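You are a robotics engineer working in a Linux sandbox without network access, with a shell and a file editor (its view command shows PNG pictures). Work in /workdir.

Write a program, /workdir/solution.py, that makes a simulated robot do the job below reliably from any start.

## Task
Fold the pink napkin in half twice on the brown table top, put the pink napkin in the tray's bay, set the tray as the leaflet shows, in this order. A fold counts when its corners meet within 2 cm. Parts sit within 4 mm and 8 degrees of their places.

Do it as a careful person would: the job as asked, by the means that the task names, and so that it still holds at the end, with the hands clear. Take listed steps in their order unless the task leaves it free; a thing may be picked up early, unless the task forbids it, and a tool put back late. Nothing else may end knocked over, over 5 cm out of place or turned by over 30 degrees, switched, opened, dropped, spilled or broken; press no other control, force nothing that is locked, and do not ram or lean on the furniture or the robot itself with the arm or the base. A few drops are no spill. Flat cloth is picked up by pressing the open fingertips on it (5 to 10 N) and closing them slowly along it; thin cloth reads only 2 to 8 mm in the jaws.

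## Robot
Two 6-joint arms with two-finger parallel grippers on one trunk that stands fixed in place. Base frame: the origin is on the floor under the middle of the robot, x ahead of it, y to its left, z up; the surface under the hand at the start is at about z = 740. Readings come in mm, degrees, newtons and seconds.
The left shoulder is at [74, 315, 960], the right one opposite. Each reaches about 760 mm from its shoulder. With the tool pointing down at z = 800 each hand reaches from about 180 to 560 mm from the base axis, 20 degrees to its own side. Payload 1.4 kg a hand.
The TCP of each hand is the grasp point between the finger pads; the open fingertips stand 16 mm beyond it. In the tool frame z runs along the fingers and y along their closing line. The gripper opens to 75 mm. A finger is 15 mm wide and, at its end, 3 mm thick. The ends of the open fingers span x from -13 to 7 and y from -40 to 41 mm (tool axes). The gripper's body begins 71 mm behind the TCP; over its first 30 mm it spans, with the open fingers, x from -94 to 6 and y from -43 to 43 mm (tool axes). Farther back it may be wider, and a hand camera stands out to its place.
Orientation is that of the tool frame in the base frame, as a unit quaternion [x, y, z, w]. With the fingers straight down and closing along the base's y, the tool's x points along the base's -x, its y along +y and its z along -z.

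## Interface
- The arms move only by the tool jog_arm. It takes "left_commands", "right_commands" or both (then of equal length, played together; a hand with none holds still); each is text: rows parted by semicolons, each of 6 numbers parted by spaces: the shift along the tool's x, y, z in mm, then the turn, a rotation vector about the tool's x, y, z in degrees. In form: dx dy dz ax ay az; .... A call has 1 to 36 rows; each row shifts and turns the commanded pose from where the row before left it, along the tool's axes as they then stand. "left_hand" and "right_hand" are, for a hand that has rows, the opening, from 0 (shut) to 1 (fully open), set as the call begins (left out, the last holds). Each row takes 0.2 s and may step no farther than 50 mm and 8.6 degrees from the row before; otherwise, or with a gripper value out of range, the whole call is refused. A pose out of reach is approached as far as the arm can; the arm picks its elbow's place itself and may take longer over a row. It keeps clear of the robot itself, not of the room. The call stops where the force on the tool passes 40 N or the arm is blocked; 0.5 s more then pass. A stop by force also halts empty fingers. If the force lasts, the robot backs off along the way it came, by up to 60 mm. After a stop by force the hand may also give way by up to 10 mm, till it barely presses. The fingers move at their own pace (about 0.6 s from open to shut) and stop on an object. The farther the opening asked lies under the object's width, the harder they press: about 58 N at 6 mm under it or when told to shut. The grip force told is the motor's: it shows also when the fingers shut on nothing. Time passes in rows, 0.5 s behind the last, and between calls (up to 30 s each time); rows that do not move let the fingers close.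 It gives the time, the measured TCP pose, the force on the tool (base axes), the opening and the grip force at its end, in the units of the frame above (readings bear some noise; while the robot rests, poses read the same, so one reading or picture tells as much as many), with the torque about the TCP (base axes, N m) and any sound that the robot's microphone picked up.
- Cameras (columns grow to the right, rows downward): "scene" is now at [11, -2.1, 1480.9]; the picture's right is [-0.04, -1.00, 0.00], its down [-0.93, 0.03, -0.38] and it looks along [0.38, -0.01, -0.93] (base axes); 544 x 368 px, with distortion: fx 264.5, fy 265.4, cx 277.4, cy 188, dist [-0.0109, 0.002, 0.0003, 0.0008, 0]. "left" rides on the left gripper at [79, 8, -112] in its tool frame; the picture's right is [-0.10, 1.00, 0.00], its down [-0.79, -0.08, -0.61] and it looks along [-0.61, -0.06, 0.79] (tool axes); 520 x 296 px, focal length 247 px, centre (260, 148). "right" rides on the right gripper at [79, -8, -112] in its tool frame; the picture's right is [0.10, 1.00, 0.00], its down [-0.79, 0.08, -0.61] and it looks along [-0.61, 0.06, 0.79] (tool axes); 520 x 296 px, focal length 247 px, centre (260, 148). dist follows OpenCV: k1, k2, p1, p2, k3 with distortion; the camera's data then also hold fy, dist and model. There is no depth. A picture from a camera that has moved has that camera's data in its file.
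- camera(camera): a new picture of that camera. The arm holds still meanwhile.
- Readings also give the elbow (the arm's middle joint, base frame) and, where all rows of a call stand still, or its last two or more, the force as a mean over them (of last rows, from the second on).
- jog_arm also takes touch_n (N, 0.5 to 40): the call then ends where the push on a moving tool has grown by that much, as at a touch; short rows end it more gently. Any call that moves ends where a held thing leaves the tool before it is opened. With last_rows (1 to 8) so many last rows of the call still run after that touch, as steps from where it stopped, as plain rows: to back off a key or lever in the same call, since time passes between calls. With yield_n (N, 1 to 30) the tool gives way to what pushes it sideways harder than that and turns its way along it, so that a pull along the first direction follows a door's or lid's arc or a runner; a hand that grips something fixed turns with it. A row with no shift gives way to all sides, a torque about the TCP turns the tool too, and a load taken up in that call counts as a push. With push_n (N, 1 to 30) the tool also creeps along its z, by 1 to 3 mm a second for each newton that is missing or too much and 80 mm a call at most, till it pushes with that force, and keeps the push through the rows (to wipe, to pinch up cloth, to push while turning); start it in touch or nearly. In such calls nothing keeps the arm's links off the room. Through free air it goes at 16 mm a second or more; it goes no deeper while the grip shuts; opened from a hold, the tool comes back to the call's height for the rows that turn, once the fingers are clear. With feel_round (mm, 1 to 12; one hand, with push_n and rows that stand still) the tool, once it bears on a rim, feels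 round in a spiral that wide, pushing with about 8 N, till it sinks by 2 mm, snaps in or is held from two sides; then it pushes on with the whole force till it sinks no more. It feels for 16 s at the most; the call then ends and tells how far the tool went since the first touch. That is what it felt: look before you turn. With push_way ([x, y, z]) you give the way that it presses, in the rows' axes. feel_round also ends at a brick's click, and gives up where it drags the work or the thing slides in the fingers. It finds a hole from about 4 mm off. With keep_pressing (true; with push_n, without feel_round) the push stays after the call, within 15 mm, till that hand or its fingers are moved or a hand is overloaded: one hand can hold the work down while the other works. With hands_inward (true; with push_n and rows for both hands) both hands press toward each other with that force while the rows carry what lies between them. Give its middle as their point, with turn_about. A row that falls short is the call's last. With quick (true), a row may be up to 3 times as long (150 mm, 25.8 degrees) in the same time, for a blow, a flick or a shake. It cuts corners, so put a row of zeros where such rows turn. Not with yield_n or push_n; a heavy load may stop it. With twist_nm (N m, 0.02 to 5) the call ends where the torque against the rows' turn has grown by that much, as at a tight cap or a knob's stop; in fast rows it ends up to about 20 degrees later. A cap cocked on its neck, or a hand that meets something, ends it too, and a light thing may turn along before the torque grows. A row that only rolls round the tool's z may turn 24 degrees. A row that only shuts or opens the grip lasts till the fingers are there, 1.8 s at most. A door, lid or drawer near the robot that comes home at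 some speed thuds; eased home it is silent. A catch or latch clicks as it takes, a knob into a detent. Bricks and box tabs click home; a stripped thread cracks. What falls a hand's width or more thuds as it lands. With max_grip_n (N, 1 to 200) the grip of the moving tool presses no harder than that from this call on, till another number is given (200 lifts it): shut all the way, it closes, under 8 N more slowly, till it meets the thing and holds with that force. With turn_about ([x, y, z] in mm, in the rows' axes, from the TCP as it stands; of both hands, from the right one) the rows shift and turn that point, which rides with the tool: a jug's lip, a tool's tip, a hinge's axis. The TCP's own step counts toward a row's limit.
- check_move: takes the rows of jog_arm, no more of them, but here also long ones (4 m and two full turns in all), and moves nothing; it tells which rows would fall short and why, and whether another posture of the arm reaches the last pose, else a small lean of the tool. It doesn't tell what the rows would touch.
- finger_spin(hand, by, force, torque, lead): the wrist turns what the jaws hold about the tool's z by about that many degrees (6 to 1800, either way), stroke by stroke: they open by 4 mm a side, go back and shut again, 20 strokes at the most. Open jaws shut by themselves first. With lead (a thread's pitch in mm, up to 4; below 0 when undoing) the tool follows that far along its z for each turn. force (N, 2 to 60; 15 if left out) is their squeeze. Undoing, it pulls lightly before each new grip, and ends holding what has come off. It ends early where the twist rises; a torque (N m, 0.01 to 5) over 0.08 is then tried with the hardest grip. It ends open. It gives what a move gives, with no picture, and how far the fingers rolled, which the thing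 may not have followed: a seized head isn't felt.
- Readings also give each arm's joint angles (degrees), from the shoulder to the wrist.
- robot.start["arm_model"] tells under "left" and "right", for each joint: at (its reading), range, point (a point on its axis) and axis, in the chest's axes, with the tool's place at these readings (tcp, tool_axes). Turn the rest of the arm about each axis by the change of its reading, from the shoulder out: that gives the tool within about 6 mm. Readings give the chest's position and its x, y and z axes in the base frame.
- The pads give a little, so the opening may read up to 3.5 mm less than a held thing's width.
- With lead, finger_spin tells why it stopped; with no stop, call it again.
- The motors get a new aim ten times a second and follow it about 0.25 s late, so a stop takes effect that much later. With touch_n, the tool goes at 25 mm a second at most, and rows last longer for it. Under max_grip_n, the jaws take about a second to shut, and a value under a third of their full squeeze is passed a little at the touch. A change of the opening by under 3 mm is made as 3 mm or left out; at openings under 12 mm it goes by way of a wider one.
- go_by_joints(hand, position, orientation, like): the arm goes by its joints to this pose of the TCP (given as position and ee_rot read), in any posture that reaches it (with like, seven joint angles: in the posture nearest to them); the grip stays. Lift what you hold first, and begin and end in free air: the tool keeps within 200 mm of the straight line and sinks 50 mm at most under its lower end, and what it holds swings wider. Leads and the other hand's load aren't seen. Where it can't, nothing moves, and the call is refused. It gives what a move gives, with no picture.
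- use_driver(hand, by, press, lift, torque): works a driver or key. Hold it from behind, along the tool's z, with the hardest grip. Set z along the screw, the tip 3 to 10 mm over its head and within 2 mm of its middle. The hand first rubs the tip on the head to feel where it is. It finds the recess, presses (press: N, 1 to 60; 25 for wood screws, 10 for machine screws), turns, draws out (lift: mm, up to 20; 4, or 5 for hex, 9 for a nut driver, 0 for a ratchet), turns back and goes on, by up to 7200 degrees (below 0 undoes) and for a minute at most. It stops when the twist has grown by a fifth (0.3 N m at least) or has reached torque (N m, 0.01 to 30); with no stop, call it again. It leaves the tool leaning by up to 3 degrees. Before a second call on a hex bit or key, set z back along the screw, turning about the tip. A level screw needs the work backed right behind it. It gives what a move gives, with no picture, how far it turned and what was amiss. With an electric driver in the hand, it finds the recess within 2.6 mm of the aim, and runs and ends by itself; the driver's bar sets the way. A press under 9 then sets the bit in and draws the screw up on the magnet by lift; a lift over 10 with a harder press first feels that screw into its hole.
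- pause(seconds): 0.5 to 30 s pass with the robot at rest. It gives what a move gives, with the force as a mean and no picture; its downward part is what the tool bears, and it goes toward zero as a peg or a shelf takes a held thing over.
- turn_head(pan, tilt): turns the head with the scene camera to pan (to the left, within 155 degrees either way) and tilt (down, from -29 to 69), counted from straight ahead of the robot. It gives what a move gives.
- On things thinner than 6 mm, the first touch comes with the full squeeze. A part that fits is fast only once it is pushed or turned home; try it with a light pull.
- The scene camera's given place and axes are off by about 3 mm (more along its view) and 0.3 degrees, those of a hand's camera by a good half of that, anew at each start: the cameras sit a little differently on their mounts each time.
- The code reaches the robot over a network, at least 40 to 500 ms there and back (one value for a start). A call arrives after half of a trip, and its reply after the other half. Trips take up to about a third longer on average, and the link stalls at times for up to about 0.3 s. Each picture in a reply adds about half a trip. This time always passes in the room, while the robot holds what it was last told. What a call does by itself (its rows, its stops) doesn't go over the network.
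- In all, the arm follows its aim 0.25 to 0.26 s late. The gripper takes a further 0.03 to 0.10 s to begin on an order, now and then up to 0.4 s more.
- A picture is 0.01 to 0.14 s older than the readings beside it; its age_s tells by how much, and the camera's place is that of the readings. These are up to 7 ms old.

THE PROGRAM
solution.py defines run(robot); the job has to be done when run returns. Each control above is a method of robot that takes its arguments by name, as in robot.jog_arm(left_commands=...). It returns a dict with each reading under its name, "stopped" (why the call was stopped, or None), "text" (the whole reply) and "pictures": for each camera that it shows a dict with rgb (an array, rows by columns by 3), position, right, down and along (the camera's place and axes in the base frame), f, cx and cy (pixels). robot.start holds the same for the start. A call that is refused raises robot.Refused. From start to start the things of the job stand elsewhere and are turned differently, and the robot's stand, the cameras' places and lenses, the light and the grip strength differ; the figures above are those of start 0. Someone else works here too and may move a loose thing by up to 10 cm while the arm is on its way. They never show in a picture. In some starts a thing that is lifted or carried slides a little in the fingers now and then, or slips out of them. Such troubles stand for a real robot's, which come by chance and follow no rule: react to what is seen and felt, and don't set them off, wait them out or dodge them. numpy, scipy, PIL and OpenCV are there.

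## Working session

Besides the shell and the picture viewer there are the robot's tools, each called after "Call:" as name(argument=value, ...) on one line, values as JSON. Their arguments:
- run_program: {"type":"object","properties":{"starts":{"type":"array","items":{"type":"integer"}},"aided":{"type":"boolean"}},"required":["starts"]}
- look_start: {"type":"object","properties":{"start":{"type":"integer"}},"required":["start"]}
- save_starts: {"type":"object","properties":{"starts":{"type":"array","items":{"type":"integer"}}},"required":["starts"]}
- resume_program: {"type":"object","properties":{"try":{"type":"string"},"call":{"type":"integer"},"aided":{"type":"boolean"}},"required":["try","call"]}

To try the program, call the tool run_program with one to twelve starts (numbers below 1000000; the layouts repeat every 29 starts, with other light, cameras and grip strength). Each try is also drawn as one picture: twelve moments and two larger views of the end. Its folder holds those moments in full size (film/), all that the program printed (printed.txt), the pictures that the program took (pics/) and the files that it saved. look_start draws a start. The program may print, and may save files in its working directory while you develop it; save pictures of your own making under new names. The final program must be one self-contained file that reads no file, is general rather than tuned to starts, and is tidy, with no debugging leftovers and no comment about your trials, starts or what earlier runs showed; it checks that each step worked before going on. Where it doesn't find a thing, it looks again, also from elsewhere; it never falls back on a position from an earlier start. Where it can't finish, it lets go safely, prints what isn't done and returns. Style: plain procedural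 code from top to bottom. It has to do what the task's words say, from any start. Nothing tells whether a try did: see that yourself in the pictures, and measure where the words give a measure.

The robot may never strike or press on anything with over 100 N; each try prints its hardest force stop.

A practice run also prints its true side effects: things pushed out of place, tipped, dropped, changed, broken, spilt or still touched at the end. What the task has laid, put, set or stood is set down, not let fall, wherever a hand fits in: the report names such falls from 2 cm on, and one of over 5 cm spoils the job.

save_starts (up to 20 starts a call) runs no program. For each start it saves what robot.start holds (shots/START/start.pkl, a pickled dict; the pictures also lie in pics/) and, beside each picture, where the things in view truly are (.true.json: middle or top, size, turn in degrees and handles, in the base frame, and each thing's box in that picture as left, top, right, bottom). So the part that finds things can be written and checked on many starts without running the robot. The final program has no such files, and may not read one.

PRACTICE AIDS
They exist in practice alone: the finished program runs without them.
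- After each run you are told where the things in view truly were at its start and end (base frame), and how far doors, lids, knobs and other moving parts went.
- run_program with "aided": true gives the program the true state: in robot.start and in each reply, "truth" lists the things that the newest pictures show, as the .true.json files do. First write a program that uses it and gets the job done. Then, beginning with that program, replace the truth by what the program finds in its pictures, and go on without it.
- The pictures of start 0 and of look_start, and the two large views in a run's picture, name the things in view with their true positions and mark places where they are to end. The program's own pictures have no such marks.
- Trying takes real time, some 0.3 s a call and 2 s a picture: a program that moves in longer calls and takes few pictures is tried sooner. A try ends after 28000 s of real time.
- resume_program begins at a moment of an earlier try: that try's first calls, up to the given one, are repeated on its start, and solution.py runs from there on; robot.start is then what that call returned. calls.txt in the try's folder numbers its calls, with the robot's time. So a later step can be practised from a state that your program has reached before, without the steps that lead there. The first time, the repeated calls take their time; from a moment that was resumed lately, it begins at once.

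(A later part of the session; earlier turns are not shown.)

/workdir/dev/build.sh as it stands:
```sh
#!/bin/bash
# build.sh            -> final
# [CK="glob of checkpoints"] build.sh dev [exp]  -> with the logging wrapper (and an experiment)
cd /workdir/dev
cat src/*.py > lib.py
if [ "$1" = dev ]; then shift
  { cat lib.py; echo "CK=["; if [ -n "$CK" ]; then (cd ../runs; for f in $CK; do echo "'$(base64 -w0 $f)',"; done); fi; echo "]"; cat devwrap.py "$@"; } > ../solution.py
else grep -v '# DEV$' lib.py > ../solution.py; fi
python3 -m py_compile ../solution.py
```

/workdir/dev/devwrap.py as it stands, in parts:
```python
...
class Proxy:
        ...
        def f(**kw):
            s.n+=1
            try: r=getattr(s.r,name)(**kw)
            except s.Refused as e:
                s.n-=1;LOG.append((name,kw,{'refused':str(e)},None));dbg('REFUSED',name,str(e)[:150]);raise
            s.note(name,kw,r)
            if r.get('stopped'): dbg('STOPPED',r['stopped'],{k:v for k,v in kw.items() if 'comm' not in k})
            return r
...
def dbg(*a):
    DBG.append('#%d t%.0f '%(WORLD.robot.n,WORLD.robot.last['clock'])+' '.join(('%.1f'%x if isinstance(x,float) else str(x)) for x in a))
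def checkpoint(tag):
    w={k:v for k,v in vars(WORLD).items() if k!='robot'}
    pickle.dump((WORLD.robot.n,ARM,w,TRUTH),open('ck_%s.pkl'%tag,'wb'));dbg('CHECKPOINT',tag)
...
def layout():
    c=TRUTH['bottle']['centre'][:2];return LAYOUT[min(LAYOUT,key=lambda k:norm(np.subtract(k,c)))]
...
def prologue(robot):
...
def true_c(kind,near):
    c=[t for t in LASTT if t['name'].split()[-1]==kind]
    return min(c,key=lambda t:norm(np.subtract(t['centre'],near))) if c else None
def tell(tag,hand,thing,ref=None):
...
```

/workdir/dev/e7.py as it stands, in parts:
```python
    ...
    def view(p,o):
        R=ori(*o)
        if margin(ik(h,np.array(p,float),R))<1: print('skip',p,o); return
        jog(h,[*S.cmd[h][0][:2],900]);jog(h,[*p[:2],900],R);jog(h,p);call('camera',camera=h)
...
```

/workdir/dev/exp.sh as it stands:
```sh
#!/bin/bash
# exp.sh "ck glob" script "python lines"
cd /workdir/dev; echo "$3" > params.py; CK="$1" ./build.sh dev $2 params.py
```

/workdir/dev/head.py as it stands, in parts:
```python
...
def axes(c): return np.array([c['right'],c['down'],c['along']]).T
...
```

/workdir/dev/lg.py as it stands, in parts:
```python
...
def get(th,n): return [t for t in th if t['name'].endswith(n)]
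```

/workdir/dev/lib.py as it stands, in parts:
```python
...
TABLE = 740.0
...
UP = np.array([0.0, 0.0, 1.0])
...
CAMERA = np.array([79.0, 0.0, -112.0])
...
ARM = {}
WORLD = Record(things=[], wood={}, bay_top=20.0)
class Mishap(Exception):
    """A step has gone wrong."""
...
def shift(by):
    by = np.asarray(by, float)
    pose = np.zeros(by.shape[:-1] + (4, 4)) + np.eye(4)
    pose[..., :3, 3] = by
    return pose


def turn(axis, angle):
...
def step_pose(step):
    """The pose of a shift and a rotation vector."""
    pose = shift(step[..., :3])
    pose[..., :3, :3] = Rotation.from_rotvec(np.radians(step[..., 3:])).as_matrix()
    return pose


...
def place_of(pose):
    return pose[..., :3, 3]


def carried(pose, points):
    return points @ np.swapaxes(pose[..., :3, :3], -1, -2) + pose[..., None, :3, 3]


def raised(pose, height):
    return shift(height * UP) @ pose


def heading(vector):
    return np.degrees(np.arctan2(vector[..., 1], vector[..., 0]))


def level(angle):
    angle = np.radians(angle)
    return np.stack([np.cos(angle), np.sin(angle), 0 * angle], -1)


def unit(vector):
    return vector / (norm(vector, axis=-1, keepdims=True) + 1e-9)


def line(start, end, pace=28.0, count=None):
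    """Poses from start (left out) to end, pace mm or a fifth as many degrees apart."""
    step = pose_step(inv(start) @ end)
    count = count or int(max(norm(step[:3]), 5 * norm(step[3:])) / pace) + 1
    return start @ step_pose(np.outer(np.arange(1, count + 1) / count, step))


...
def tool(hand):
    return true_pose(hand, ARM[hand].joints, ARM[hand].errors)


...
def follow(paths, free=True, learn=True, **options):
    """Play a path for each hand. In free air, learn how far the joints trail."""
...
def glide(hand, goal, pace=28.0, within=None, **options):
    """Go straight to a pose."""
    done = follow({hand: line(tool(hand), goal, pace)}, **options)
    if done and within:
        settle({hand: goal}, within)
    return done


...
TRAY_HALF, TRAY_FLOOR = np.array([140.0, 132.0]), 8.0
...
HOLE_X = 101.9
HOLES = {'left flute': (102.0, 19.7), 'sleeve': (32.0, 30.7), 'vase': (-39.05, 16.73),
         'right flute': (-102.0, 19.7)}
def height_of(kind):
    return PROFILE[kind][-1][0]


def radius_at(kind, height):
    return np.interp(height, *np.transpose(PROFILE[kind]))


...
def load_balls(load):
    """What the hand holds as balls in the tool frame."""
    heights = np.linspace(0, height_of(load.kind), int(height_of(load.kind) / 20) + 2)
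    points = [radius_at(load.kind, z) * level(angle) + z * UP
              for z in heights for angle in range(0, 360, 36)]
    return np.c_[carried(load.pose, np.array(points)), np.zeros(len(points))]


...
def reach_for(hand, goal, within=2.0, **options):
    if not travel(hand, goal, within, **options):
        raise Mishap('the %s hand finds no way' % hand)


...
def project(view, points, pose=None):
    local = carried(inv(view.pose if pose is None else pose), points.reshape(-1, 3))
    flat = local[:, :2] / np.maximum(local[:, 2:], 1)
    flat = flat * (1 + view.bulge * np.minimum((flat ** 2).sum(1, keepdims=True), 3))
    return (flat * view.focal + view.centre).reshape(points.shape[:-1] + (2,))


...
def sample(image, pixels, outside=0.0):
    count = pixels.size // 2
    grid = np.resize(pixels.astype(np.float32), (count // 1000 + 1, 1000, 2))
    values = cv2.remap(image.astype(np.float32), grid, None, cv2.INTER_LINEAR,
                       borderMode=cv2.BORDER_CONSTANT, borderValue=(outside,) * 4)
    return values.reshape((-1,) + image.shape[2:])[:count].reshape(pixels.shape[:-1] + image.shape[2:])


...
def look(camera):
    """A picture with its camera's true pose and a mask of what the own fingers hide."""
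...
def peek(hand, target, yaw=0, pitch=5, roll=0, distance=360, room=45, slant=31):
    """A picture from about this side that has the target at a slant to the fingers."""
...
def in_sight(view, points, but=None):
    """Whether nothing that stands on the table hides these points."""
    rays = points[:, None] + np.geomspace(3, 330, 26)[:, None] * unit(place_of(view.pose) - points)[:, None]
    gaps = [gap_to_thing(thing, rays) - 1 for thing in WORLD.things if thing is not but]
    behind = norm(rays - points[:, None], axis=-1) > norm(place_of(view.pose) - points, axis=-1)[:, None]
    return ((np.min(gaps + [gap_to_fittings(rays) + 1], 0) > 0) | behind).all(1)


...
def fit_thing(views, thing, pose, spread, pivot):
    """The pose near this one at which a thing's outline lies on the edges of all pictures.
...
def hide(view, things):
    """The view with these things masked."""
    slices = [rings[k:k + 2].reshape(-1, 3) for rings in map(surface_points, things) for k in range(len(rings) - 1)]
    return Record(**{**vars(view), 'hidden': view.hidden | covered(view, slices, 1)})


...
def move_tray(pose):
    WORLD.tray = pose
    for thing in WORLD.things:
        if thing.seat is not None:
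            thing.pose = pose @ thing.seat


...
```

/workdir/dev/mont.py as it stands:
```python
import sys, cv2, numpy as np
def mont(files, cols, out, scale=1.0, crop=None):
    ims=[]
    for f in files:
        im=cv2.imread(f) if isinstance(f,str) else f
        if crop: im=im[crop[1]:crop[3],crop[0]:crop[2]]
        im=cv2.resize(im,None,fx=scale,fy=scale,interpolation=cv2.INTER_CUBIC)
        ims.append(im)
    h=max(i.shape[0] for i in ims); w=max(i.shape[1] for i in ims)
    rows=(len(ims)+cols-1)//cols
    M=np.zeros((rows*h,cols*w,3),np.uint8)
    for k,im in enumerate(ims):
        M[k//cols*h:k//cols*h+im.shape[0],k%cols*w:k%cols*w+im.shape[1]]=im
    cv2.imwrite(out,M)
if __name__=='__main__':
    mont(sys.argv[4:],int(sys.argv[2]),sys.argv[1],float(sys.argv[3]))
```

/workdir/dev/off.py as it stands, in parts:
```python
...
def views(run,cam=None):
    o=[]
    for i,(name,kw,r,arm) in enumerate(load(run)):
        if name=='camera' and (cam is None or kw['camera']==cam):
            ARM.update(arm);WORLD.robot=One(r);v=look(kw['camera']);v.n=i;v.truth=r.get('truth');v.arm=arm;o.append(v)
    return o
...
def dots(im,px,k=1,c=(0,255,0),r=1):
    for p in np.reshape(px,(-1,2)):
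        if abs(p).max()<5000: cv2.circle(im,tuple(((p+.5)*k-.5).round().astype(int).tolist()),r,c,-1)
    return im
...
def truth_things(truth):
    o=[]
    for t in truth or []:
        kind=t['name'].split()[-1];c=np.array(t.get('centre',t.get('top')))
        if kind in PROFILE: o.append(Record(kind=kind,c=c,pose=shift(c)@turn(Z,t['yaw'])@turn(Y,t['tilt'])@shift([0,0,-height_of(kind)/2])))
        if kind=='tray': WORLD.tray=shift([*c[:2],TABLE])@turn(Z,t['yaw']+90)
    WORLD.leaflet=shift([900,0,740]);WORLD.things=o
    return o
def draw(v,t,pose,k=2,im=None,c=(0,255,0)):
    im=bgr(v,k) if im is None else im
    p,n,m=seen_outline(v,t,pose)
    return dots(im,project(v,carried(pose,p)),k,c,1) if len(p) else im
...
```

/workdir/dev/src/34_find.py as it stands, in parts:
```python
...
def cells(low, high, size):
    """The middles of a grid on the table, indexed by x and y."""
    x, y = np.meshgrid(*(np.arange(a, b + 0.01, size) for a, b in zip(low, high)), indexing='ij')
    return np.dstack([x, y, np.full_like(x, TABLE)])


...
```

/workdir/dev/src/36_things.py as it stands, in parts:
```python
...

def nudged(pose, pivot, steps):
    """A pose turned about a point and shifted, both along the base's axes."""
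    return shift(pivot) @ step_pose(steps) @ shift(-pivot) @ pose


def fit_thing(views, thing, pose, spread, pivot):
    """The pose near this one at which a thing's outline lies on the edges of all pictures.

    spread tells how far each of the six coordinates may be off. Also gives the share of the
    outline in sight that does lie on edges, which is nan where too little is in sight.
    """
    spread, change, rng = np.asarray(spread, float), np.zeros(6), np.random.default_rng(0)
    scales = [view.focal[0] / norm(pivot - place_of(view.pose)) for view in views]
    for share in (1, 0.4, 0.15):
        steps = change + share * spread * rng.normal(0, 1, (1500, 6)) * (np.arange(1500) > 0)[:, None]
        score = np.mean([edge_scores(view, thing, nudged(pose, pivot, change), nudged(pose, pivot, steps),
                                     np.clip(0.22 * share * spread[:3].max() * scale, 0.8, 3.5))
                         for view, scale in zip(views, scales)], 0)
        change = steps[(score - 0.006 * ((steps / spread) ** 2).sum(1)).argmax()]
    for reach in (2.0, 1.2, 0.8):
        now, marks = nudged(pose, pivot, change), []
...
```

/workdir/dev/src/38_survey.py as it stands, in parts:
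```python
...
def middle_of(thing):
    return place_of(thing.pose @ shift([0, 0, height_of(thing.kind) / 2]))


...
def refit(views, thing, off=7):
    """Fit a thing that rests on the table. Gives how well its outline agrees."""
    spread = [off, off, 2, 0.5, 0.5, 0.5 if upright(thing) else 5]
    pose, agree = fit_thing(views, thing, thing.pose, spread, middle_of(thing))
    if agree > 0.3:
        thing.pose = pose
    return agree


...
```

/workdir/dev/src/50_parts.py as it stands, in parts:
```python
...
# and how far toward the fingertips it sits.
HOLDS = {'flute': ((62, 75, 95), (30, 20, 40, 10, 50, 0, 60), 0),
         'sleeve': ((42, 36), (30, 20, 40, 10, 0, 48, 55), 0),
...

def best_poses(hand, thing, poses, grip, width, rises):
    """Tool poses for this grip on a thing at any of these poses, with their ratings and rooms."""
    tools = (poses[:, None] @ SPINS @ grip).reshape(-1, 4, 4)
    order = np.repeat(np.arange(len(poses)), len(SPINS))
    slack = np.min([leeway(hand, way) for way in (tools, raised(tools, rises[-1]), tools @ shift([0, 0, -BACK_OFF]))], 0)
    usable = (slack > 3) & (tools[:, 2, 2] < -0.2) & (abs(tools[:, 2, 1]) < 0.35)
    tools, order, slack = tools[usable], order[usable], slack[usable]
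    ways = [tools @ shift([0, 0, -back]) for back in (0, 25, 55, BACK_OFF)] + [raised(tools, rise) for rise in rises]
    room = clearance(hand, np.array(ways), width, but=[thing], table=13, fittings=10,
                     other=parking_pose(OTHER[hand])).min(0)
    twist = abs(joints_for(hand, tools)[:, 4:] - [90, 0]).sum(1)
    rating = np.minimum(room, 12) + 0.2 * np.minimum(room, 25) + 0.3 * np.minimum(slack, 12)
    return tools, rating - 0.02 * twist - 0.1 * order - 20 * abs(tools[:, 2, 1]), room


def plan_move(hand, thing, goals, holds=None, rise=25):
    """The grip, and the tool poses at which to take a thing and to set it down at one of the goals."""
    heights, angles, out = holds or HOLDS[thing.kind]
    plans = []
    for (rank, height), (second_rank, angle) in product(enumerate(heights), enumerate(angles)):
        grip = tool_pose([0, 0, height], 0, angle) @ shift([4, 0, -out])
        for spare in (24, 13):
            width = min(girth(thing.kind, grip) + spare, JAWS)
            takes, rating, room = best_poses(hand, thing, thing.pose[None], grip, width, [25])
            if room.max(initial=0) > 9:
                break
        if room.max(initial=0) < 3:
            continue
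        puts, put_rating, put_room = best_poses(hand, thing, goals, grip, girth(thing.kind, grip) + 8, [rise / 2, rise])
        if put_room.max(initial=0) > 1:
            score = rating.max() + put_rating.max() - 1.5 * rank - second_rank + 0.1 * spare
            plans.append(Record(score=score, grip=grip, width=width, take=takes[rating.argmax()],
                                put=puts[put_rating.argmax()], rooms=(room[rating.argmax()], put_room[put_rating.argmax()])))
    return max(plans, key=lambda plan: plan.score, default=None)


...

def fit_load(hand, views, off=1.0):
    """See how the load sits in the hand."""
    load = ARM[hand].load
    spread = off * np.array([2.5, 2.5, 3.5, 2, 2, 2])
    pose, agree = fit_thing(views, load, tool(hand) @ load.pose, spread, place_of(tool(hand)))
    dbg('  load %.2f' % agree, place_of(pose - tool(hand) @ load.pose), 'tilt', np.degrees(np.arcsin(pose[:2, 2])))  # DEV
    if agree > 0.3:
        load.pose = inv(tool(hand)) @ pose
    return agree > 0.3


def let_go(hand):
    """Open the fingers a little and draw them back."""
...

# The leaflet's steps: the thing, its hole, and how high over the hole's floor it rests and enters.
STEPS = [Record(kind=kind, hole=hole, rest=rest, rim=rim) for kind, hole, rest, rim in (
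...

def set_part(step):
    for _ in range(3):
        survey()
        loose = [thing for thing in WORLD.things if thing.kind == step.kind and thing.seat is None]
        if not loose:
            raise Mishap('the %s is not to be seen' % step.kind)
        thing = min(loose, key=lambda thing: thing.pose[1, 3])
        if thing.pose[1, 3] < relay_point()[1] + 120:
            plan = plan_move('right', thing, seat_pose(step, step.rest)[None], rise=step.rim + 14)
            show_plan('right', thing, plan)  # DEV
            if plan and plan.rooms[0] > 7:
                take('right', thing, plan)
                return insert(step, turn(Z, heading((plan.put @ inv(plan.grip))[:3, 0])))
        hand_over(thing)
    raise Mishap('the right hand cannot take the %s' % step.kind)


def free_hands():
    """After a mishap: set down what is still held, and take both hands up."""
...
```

```bash
cd /workdir/dev; cat off.py | head -60; python3 - <<'E'
s=open('src/36_things.py').read()
s=s.replace('''def nudged(pose, pivot, steps):
    """A pose turned about a point and shifted, both along the base's axes."""
    return shift(pivot) @ step_pose(steps) @ shift(-pivot) @ pose
''','''def nudged(pose, pivot, steps):
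    """A pose turned and shifted in the frame of a pivot."""
    return pivot @ step_pose(steps) @ inv(pivot) @ pose
''').replace("scales = [view.focal[0] / norm(pivot - place_of(view.pose)) for view in views]","scales = [view.focal[0] / norm(place_of(pivot - view.pose)) for view in views]")
s=s.replace("spread tells how far each of the six coordinates may be off. Also gives the share of the\n    outline in sight","spread tells how far it may be off along and about the pivot's axes. Also gives the share of\n    the outline in sight")
open('src/36_things.py','w').write(s)
s=open('src/38_survey.py').read()
s=s.replace("spread, middle_of(thing))","spread, shift(middle_of(thing)))")
open('src/38_survey.py','w').write(s)
E
cat >> src/34_find.py <<'E'
def find_hole(view, centre, radius):
    """Where the rim of a dark hole lies on the level of this point, and how much of it shows."""
    bright, around = cv2.GaussianBlur(view.rgb.mean(-1), (0, 0), 0.8), level(np.arange(0, 360, 3))

    def across_rim(image, centres, band):
        rings = radius + band * np.array([-1, 1])[:, None, None, None]
        return sample(image, project(view, centres[:, None] + rings * around), 1.0)

    centres = centre + cells((-14, -14), (14, 14), 1).reshape(-1, 3) - TABLE * UP
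    inside, outside = np.log(across_rim(bright, centres, 1.3) + 10)
    rise = np.clip(outside - inside, -0.4, 0.4) * (across_rim(view.hidden, centres, 1.3).max(0) == 0)
    best = rise.sum(1).argmax()
    shown = rise[best] > 0.2
    centres = centres[best] + cells((-1.5, -1.5), (1.5, 1.5), 0.1).reshape(-1, 3) - TABLE * UP
    inside, outside = across_rim(bright, centres, 0.6)
    return centres[(outside - inside)[:, shown].sum(1).argmax()], shown.mean()


E
```

```text
import sys; sys.path.insert(0,'/workdir/dev')
import lib as L, numpy as np, pickle, cv2, json, copy, time
from lib import *
from mont import mont
from lg import shot, get
np.set_printoptions(precision=1,suppress=True,linewidth=170)
L.dbg=lambda *a: print(*[('%.1f'%x if isinstance(x,float) else x) for x in a])
class One:
    def __init__(s,r): s.r=r
    def camera(s,camera): return s.r
def load(run): return pickle.load(open(f'/workdir/runs/{run}/log.pkl','rb'))
def views(run,cam=None):
    o=[]
    for i,(name,kw,r,arm) in enumerate(load(run)):
        if name=='camera' and (cam is None or kw['camera']==cam):
            ARM.update(arm);WORLD.robot=One(r);v=look(kw['camera']);v.n=i;v.truth=r.get('truth');v.arm=arm;o.append(v)
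    return o
def shotview(s,cam='scene'):
    d,th=shot(s);start_arms(d);WORLD.robot=One(d);return look(cam),th
def bgr(v,k=1): return cv2.resize(v.rgb[...,::-1].astype(np.uint8),None,fx=k,fy=k,interpolation=cv2.INTER_CUBIC)
def dots(im,px,k=1,c=(0,255,0),r=1):
    for p in np.reshape(px,(-1,2)):
        if abs(p).max()<5000: cv2.circle(im,tuple(((p+.5)*k-.5).round().astype(int).tolist()),r,c,-1)
    return im
def world_from_shot(s):
    "truth world of a saved start; hands parked"
    d,th=shot(s);start_arms(d)
    for h in SIDE: ARM[h].joints=joints_for(h,parking_pose(h))
    WORLD.things=[];nap=None
    for t in th:
        kind=t['name'].split()[-1];c=np.array(t.get('centre',t.get('top')))
        if kind in PROFILE: WORLD.things.append(Record(kind=kind,pose=shift(c)@turn(Z,t['yaw'])@turn(Y,t['tilt'])@shift([0,0,-height_of(kind)/2])))
        if kind=='tray': WORLD.tray=shift([*c[:2],TABLE])@turn(Z,t['yaw']+90)
        if kind=='napkin': nap=np.array(t['own_corners'])
    lf=[t for t in th if t['name']=='leaflet']
    WORLD.leaflet=shift([*lf[0]['centre'][:2],TABLE])@turn(Z,lf[0]['yaw']+90)@shift([-96,0,0]) if lf else shift([nap[:,0].max()+25,nap[:,1].mean(),TABLE])
    WORLD.table_front=WORLD.tray[0,3]-180
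    return nap
def truth_things(truth):
    o=[]
    for t in truth or []:
        kind=t['name'].split()[-1];c=np.array(t.get('centre',t.get('top')))
        if kind in PROFILE: o.append(Record(kind=kind,c=c,pose=shift(c)@turn(Z,t['yaw'])@turn(Y,t['tilt'])@shift([0,0,-height_of(kind)/2])))
        if kind=='tray': WORLD.tray=shift([*c[:2],TABLE])@turn(Z,t['yaw']+90)
    WORLD.leaflet=shift([900,0,740]);WORLD.things=o
    return o
def draw(v,t,pose,k=2,im=None,c=(0,255,0)):
    im=bgr(v,k) if im is None else im
    p,n,m=seen_outline(v,t,pose)
    return dots(im,project(v,carried(pose,p)),k,c,1) if len(p) else im
def crop(im,v,t,pose,k,size=420):
    c=project(v,carried(pose,np.array([[0,0,height_of(t.kind)/2]])))[0]*k
    return cv2.getRectSubPix(im,(size,size),tuple(c.astype(float)))
```

```bash
cd /workdir/dev; python3 - <<'E'
s=open('src/50_parts.py').read()
s=s.replace('''def fit_load(hand, views, off=1.0):
    """See how the load sits in the hand."""
    load = ARM[hand].load
    spread = off * np.array([2.5, 2.5, 3.5, 2, 2, 2])
    pose, agree = fit_thing(views, load, tool(hand) @ load.pose, spread, place_of(tool(hand)))''','''def fit_load(hand, views):
    """See how the load sits in the hand. It may slide between the pads and swing about their middle."""
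    load = ARM[hand].load
    pose, agree = fit_thing(views, load, tool(hand) @ load.pose, [3, 1.2, 3.5, 1, 4, 1], tool(hand))''')
open('src/50_parts.py','w').write(s)
E
./build.sh; cat > t10.py <<'E'
from off import *
L.dbg=lambda *a:None
rng=np.random.default_rng(0);ims=[]
for run in sys.argv[1:]:
    res={};last=None
    for v in views(run,'right'):
        ARM.update(copy.deepcopy(v.arm));ld=ARM['right'].load
        if not ld or ld.kind not in('sleeve','vase','flute') or not any('tray' in t['name'] and 'oak' in t['name'] for t in v.truth): continue
        th=truth_things(v.truth);est=tool('right')@ld.pose;h=height_of(ld.kind)/2
        c=[t for t in th if t.kind==ld.kind]
        if not c: continue
        me=min(c,key=lambda t:norm(t.c-place_of(est)-h*UP))
        if me.pose[2,2]<np.cos(np.radians(1.6)): continue
        name=min(HOLES,key=lambda k:norm(place_of(WORLD.tray@shift([HOLE_X,HOLES[k][0],28]))-me.c))
        hole=place_of(WORLD.tray@shift([HOLE_X,HOLES[name][0],28]));rel=me.c-h*UP-hole
        if not(4<rel[2]<30 and norm(rel[:2])<12) or len(res.get(name,[]))>=6: continue
        d=shift(place_of(est)-(me.c-h*UP));WORLD.tray=d@WORLD.tray
        WORLD.things=[Record(kind=t.kind,pose=d@t.pose) for t in th if t is not me]
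        WORLD.wood.setdefault('scene',np.array([.3,-.25,4.6]))
        fit_load('right',[v]);est=tool('right')@ld.pose
        rel=me.c-h*est[:3,2]-hole
        m,sh=find_hole(hide(v,WORLD.things+[Record(kind=ld.kind,pose=est)]),place_of(est)-rel+[*rng.normal(0,3,2),0],HOLES[name][1])
        e=turn(Z,-heading(tool('right')[:3,2]))[:3,:3]@(place_of(est)-m-rel)
        res.setdefault(name,[]).append('%.1f,%.1f(%d,h%d)'%(e[0],e[1],100*sh,rel[2]))
        if len(res[name])==2:
            im=draw(v,ld,est,3);dots(im,project(v,m+HOLES[name][1]*level(np.arange(0,360,6.))),3,(255,0,0));c=project(v,m[None])[0]*3
            ims.append(cv2.getRectSubPix(im,(340,240),(float(c[0]),float(max(c[1],120)))))
    for k in res: print(run,k,' '.join(res[k]))
mont(ims[:16],4,'m.png',1)
E
python3 t10.py 063_start2 063_start7 063_start20 063_start21 064_start7 064_start11 064_start21
```

```text
063_start2 sleeve 1.9,1.0(50,h20) 2.7,0.4(37,h7) 2.5,0.0(40,h7) 1.7,0.6(36,h6)
063_start2 vase 0.5,2.1(15,h11) 1.7,1.2(10,h9)
063_start7 sleeve 2.5,0.2(47,h21) 2.0,-0.4(40,h7) 1.4,-0.3(27,h6) 2.2,0.5(40,h7)
063_start7 vase 1.9,-0.0(74,h17) 1.7,0.5(54,h6)
063_start7 left flute -2.6,-0.6(10,h11)
063_start7 right flute 0.8,0.8(35,h16)
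063_start20 sleeve 2.1,-0.0(21,h23) 2.0,0.0(32,h5) 2.3,0.5(39,h7)
063_start20 vase 1.7,0.8(63,h21) 2.0,-0.1(25,h8) 7.2,7.8(1,h8) 1.3,-0.0(40,h9)
063_start21 sleeve 1.7,0.7(48,h24) 1.7,-0.4(39,h7)
063_start21 vase 1.3,0.6(49,h7) 0.9,1.6(0,h5)
063_start21 left flute 1.0,0.5(24,h17) 0.9,-0.0(47,h6) 0.8,-0.2(46,h7) 0.2,-0.7(44,h9) 1.9,1.0(17,h17) 0.9,-0.5(27,h5)
063_start21 right flute -14.4,5.6(0,h5)
064_start7 sleeve 2.0,0.4(49,h17) 2.8,0.9(47,h14) 2.0,0.5(49,h15) 1.9,1.1(55,h16) 1.9,1.1(51,h16) 1.8,1.4(50,h16)
064_start7 vase 1.9,0.7(73,h18) 0.8,0.5(60,h16) 0.7,0.8(65,h15)
064_start7 right flute -0.5,1.4(70,h18) -0.7,0.6(56,h16) 0.4,0.3(52,h13) 0.1,0.0(61,h18) 0.1,0.7(58,h16) 0.3,0.3(57,h16)
064_start11 sleeve 2.1,0.3(35,h17)
064_start11 vase 1.4,0.6(64,h23) 2.0,0.5(57,h16) 0.7,0.3(58,h17) 0.4,0.4(55,h15) 1.2,0.6(56,h17) 0.5,0.2(57,h15)
064_start11 right flute 2.4,1.0(43,h22) 2.5,1.3(40,h17) 1.8,1.7(45,h16)
064_start21 sleeve 2.0,0.2(51,h26) 2.3,0.6(49,h13) 2.6,0.1(53,h17) 2.7,0.9(53,h16) 2.1,0.2(50,h15) 2.0,0.0(52,h15)
064_start21 vase 1.4,1.8(54,h20) 1.1,1.0(61,h15)
064_start21 right flute 2.8,2.0(60,h17) 1.9,1.7(57,h14) 1.8,1.4(61,h17) 2.0,0.7(62,h19) 0.8,1.3(59,h15) 1.3,1.1(59,h17)
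```

View /workdir/dev/m.png

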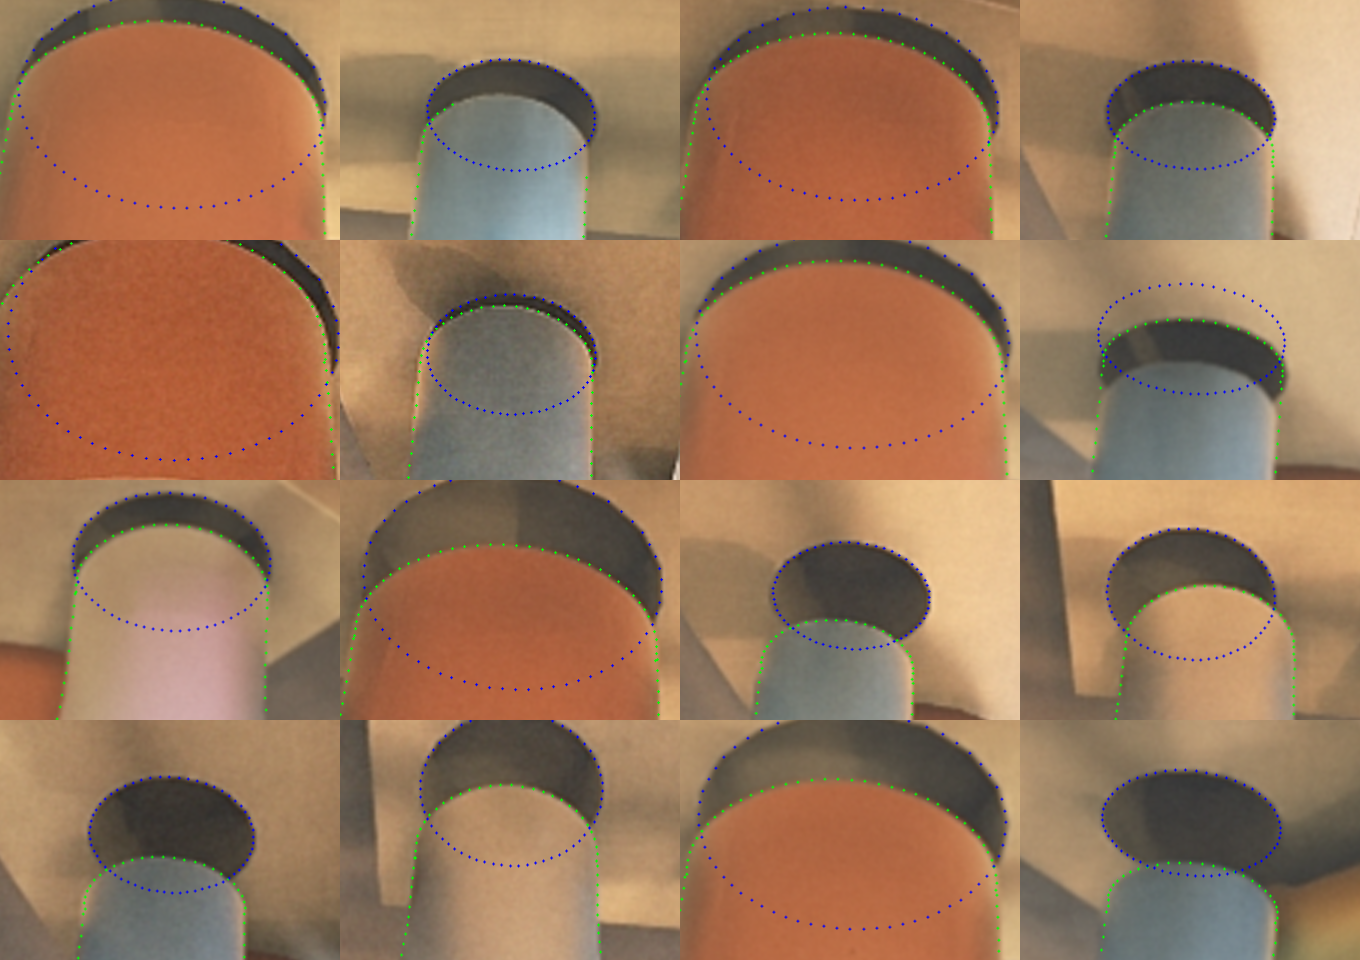

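```bash
cd /workdir/dev; python3 - <<'E'
s=open('src/50_parts.py').read()
a=s.index("# The leaflet's steps:");b=s.index("def set_part(step):")
new='''# The leaflet's steps: the thing, its hole, how high over the hole's floor it rests and enters,
# and by how much its rounded foot looks farther off than it is.
STEPS = [Record(kind=kind, hole=hole, rest=rest, rim=rim, beyond=beyond) for kind, hole, rest, rim, beyond in (
    ('sleeve', 'sleeve', 0, 20, 2.1), ('bottle', 'sleeve', 4, 44, 0), ('vase', 'vase', 0, 20, 1.3),
    ('rose', 'vase', 4, 84, 0), ('flute', 'left flute', 0, 20, 1.2), ('flute', 'right flute', 0, 20, 1.2))]
HOVER = 17.0


def seat_pose(step, height):
    return WORLD.tray @ shift([HOLE_X, HOLES[step.hole][0], TRAY_FLOOR + height])


def load_pose():
    return tool('right') @ ARM['right'].load.pose


def foot():
    return place_of(load_pose())


def move_load(poses):
    follow({'right': np.array(poses) @ inv(ARM['right'].load.pose)}, free=False)


def sighting(view, point, across, along):
    """A point with the weight that a picture gives it: more across the line of sight than along it."""
    ray = unit(point - place_of(view.pose))
    return point, (np.eye(3) - np.outer(ray, ray)) / across ** 2 + np.outer(ray, ray) / along ** 2


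def fuse(sightings):
    return np.linalg.solve(sum(weight for _, weight in sightings), sum(weight @ point for point, weight in sightings))


def find_mouth(view, step, mouth, across):
    """A sighting, if there is one, of the mouth that the right hand's load is to enter."""
    view = hide(view, [Record(kind=step.kind, pose=load_pose())])
    if step.kind == step.hole.split()[-1]:
        point, share = find_hole(hide(view, WORLD.things), mouth, HOLES[step.hole][1])
        dbg('  hole %.2f' % share, point - mouth)  # DEV
        return [sighting(view, point, across, 50)] * int(share > 0.14)
    holder = next(thing for thing in WORLD.things if thing.kind == step.hole)
    pose, agree = fit_thing([view], holder, shift(mouth - step.rim * UP), [6, 6, 5, 0.7, 0.7, 0.7], shift(mouth))
    dbg('  holder', view.camera, '%.2f' % agree, place_of(pose @ shift(step.rim * UP)) - mouth)  # DEV
    return [sighting(view, place_of(pose @ shift(step.rim * UP)), across, 6)] * int(agree > 0.22)


def watch(step, mouth):
    """The left hand's picture of the right hand's load, shifted into agreement with the right hand."""
    view, load = look('left'), ARM['right'].load
    pose, agree = fit_thing([view], load, load_pose(), [6, 6, 6, 2, 4, 2], tool('right'))
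    dbg('  watch %.2f' % agree, place_of(pose) - foot())  # DEV
    view.pose = shift(place_of(tool('right') - pose @ inv(load.pose))) @ view.pose
    return view if agree > 0.3 else None


def run_up(goal, lead):
    """The joints stick, so come down on a pose from above, again and again until it is met.

    lead is how far the command has to lie beside the goal; gives what it has become.
    """
    for attempt in range(5):
        aim = shift(lead) @ goal
        move_load([*line(load_pose(), raised(aim, 26), 10), *line(raised(aim, 26), aim, 4.5)])
        miss = foot() - place_of(goal)
        dbg('  run up', miss)  # DEV
        if norm(miss[:2]) < 1.0 + 0.15 * attempt:
            break
        lead = lead - miss * [1, 1, 0.4] * (0.9 if attempt == 0 else 0.6)
    return lead


def lower(aim, lead, floor):
    """Let the load down in small steps, over a pose, until something bears it or it is below a floor."""
    height, lags = foot()[2], []
    while foot()[2] > floor:
        height -= 2.5
        move_load([raised(shift(lead) @ aim, height - aim[2, 3])])
        lags.append(foot()[2] - height)
        if lags[-1] > min(lags) + 3.8:
            break
    dbg('  lags', np.array(lags))  # DEV


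def wobble(aim, lead, angle):
    """Rock the load round on its foot under a light push, so that it works its way into a hole."""
    centre = raised(shift(lead) @ aim, foot()[2] - aim[2, 3])
    swings = np.interp(np.arange(28), [-1, 3, 18, 27], [0, angle, angle, 0])[:, None] * level(45 * np.arange(28))
    ARM['right'].push = -PUSH * UP
    move_load(nudged(centre, centre, np.c_[0 * swings, swings]))
    ARM['right'].push = np.zeros(3)


def insert(step, spin):
    """Put the right hand's load into its place, turned by spin."""
    arm, into_rail, full = ARM['right'], step.kind == step.hole.split()[-1], step.rim - step.rest
    mouth, ahead = place_of(seat_pose(step, step.rim)), level(heading((spin @ inv(arm.load.pose))[:3, 2]))
    known, lead = [(mouth, np.eye(3) / 7 ** 2)], np.zeros(3)
    if not into_rail:
        reach_for('right', shift(mouth + HOVER * UP - 90 * ahead) @ spin @ inv(arm.load.pose), 4)
        known += find_mouth(look('right'), step, mouth, 1.5)
    mouth = fuse(known)
    reach_for('right', shift(mouth + (HOVER + 3) * UP) @ spin @ inv(arm.load.pose), 3)
    if not into_rail:
        peek('left', mouth + 10 * UP, 0, 45, distance=270, room=35, slant=22)
    for attempt in range(8):
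        views = [look('right')]
        if not into_rail:
            views += filter(None, [watch(step, mouth)])
        fit_load('right', views)
        mouth = fuse(known + find_mouth(views[-1], step, mouth, 0.4))
        tell_aim(step, mouth, ahead)  # DEV
        if into_rail and attempt == 0:
            aim = shift(mouth - 10 * ahead) @ spin
            move_load(line(load_pose(), raised(aim, 9), 4))
            lower(aim, lead, mouth[2] - 15)
            tell_depth('touch', step, mouth)  # DEV
            known.append((foot(), np.outer(UP, UP) / 0.3 ** 2))
        else:
            aim = shift(mouth + step.beyond * ahead) @ spin
            lead = run_up(raised(aim, 7), lead)
            for _ in range(3):
                lower(aim, lead, mouth[2] - full - 8)
                tell_depth('low', step, mouth, aim)  # DEV
                depth = mouth[2] - foot()[2]
                if depth > full - 5:
                    return release(step)
                wobble(aim, lead, np.degrees(DIP / radius_at(step.kind, 10)) * (step.kind != 'rose'))
                tell_depth('wob', step, mouth, aim)  # DEV
                if mouth[2] - foot()[2] < depth + 2:
                    break
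        move_load(line(load_pose(), raised(load_pose(), mouth[2] + HOVER - foot()[2]), 5))
        glide('right', shift(mouth + HOVER * UP) @ spin @ inv(arm.load.pose), 5, within=4)
    raise Mishap('the %s does not go in' % step.kind)


def release(step):
    thing = ARM['right'].load.thing
    move_load([load_pose()])
    thing.pose = seat_pose(step, step.rest)
    thing.seat = inv(WORLD.tray) @ thing.pose
    let_go('right')
    look('right'); tell('free', 'right', thing, step)  # DEV


PUSH, DIP = 2.0, 1.6


'''
s=s[:a]+new+s[b:]
s=s.replace('''def best_poses(hand, thing, poses, grip, width, rises):''','''def rim_shows(tools, grip, radius):
    """What share of the near rim of a hole below the load the hand's camera sees from each pose."""
    shares = []
    for pose in tools:
        eye, middle = carried(pose, CAMERA[None])[0], place_of(pose @ inv(grip)) + 20 * UP
        rim = middle + radius * level(heading(eye - middle) + np.linspace(-80, 80, 9))
        rays = carried(inv(raised(pose, 20 + HOVER)), rim) - CAMERA
        seen = in_sight(Record(pose=shift(eye + (20 + HOVER) * UP)), rim + UP)
        shares.append((seen & (np.arctan2(-rays[:, 0], rays[:, 2]) < np.radians(67.5))).mean())
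    return np.array(shares)


def best_poses(hand, thing, poses, grip, width, rises):''')
open('src/50_parts.py','w').write(s)
E
python3 - <<'E'
import numpy as np
# which way is the picture's top edge? ray through the top middle pixel, in tool axes
al=np.array([-.61,0,.79]);dn=np.array([-.79,0,-.61]);r=al-148/247*dn;print(np.degrees(np.arctan2(-r[0],r[2])))
E
```

```text
6.743961746850577
```

```bash
cd /workdir/dev; python3 - <<'E'
s=open('src/50_parts.py').read()
s=s.replace("np.arctan2(-rays[:, 0], rays[:, 2]) < np.radians(67.5)","np.arctan2(-rays[:, 0], rays[:, 2]) > np.radians(7.5)")
s=s.replace("'flute': ((62, 75, 95), (30, 20, 40, 10, 50, 0, 60), 0)","'flute': ((64, 52, 44, 78, 95), (30, 20, 40, 10, 50, 0, 60), 0)")
s=s.replace("def plan_move(hand, thing, goals, holds=None, rise=25):","def plan_move(hand, thing, goals, holds=None, rise=25, hole=None):")
s=s.replace('''        for spare in (24, 13):''','''        held = load_balls(Record(kind=thing.kind, pose=inv(grip)))
        if held[held[:, 0] > -100, 2].min() < -67:
            continue
        for spare in (24, 13):''')
s=s.replace('''        if put_room.max(initial=0) > 1:
''','''        if put_room.max(initial=0) > 1:
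            if hole:
                put_rating += 20 * np.minimum(rim_shows(puts, grip, hole), 0.8)
''')
s=s.replace("rise=step.rim + 14)","rise=step.rim + 20,\n                             hole=HOLES[step.hole][1] if step.kind in step.hole else None)")
s=s.replace("step.kind == step.hole.split()[-1]","step.kind in step.hole")
s=s.replace("known, lead = [(mouth, np.eye(3) / 7 ** 2)], np.zeros(3)","known, seen, lead = [(mouth, np.eye(3) / 7 ** 2)], [], np.zeros(3)")
s=s.replace("        mouth = fuse(known + find_mouth(views[-1], step, mouth, 0.4))\n","        seen = find_mouth(views[-1], step, mouth, 0.4) or seen\n        mouth = fuse(known + seen)\n")
s=s.replace("            known.append((foot(), np.outer(UP, UP) / 0.3 ** 2))\n","            known.append((foot(), np.outer(UP, UP) / 0.3 ** 2))\n            mouth = fuse(known + seen)\n")
open('src/50_parts.py','w').write(s)
E
cat >> devwrap.py <<'E'
def true_hole(step):
    T=TRUTH['tray'];return place_of(shift([*T['centre'][:2],TABLE])@turn(Z,T['yaw']+90)@shift([HOLE_X,HOLES[step.hole][0],8+step.rim]))
def true_rel(step):
    est=load_pose();h=height_of(step.kind)/2
    t=true_c(step.kind,place_of(est)+h*UP)
    if t is None: return np.full(3,99.),-1
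    return np.array(t['centre'])-h*est[:3,2]-true_hole(step),t['tilt']
def I(v): return ','.join('%d'%round(x) for x in v)
def tell_aim(step,mouth,ahead):
    if 'truth' not in WORLD.robot.start: return
    rel,tilt=true_rel(step);dbg('AIM err',I(foot()-mouth-step.beyond*ahead-rel),'t%d'%tilt)
def tell_depth(tag,step,mouth,aim=None):
    o='%s %d'%(tag,mouth[2]-foot()[2])
    if aim is not None: o+='[%s]'%I((foot()-place_of(aim))[:2])
    if 'truth' in WORLD.robot.start and LOOKS:
        look('right');rel,tilt=true_rel(step);o+='(%s t%d)'%(I(rel),tilt)
    dbg('D',o)
LOOKS=True
E
cat > x33.py <<'E'
_release=release;_insert=insert;CY=[0]
def release(step):
    if CY[0]==2: _release(step)
def insert(step,spin):
    global DIP
    rng=np.random.default_rng(int(WORLD.tray[0,3]*10))
    for CY[0] in range(0 if step.kind not in('rose','bottle') else 1,3):
        DIP=(1.6,2.6,1.6)[CY[0]];dbg('CYCLE',step.kind,DIP)
        _insert(step,spin)
        if CY[0]<2:
            move_load(line(load_pose(),raised(load_pose(),step.rim+22),5));move_tray(shift([*rng.normal(0,2,2),0])@WORLD.tray)
SQUEEZE=60
def body(robot):
    prologue(robot)
    for i in PARTS[layout()]:
        try: set_part(STEPS[i])
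        except Mishap as m: dbg('FAILED',STEPS[i].kind,m);free_hands()
        checkpoint('p%d'%(i+1))
E
cat > ins.sh <<'E'
#!/bin/bash
cd /workdir/runs; for r in $(ls -d $1); do echo; echo -n "== $r"; grep -E "plan right|STOPPED|MISHAP|FAILED|EXC|SHORT|CYCLE|AIM| D |free" $r/dbg.txt | awk '{n=$1; $1="";$2=""; s=substr($0,3,110); if($3=="D") printf " %s",substr(s,3); else if($3=="AIM") printf " |%s",substr(s,8); else if($3=="free") printf " %s",s; else printf "\n%s %s",n,s}'; done; echo
E
chmod +x ins.sh; ./exp.sh "" x33.py "PARTS={2:(0,1),7:(0,1),11:(0,2),21:(2,4),12:(2,3),22:(4,5)}"
```

```text
(no output)
```

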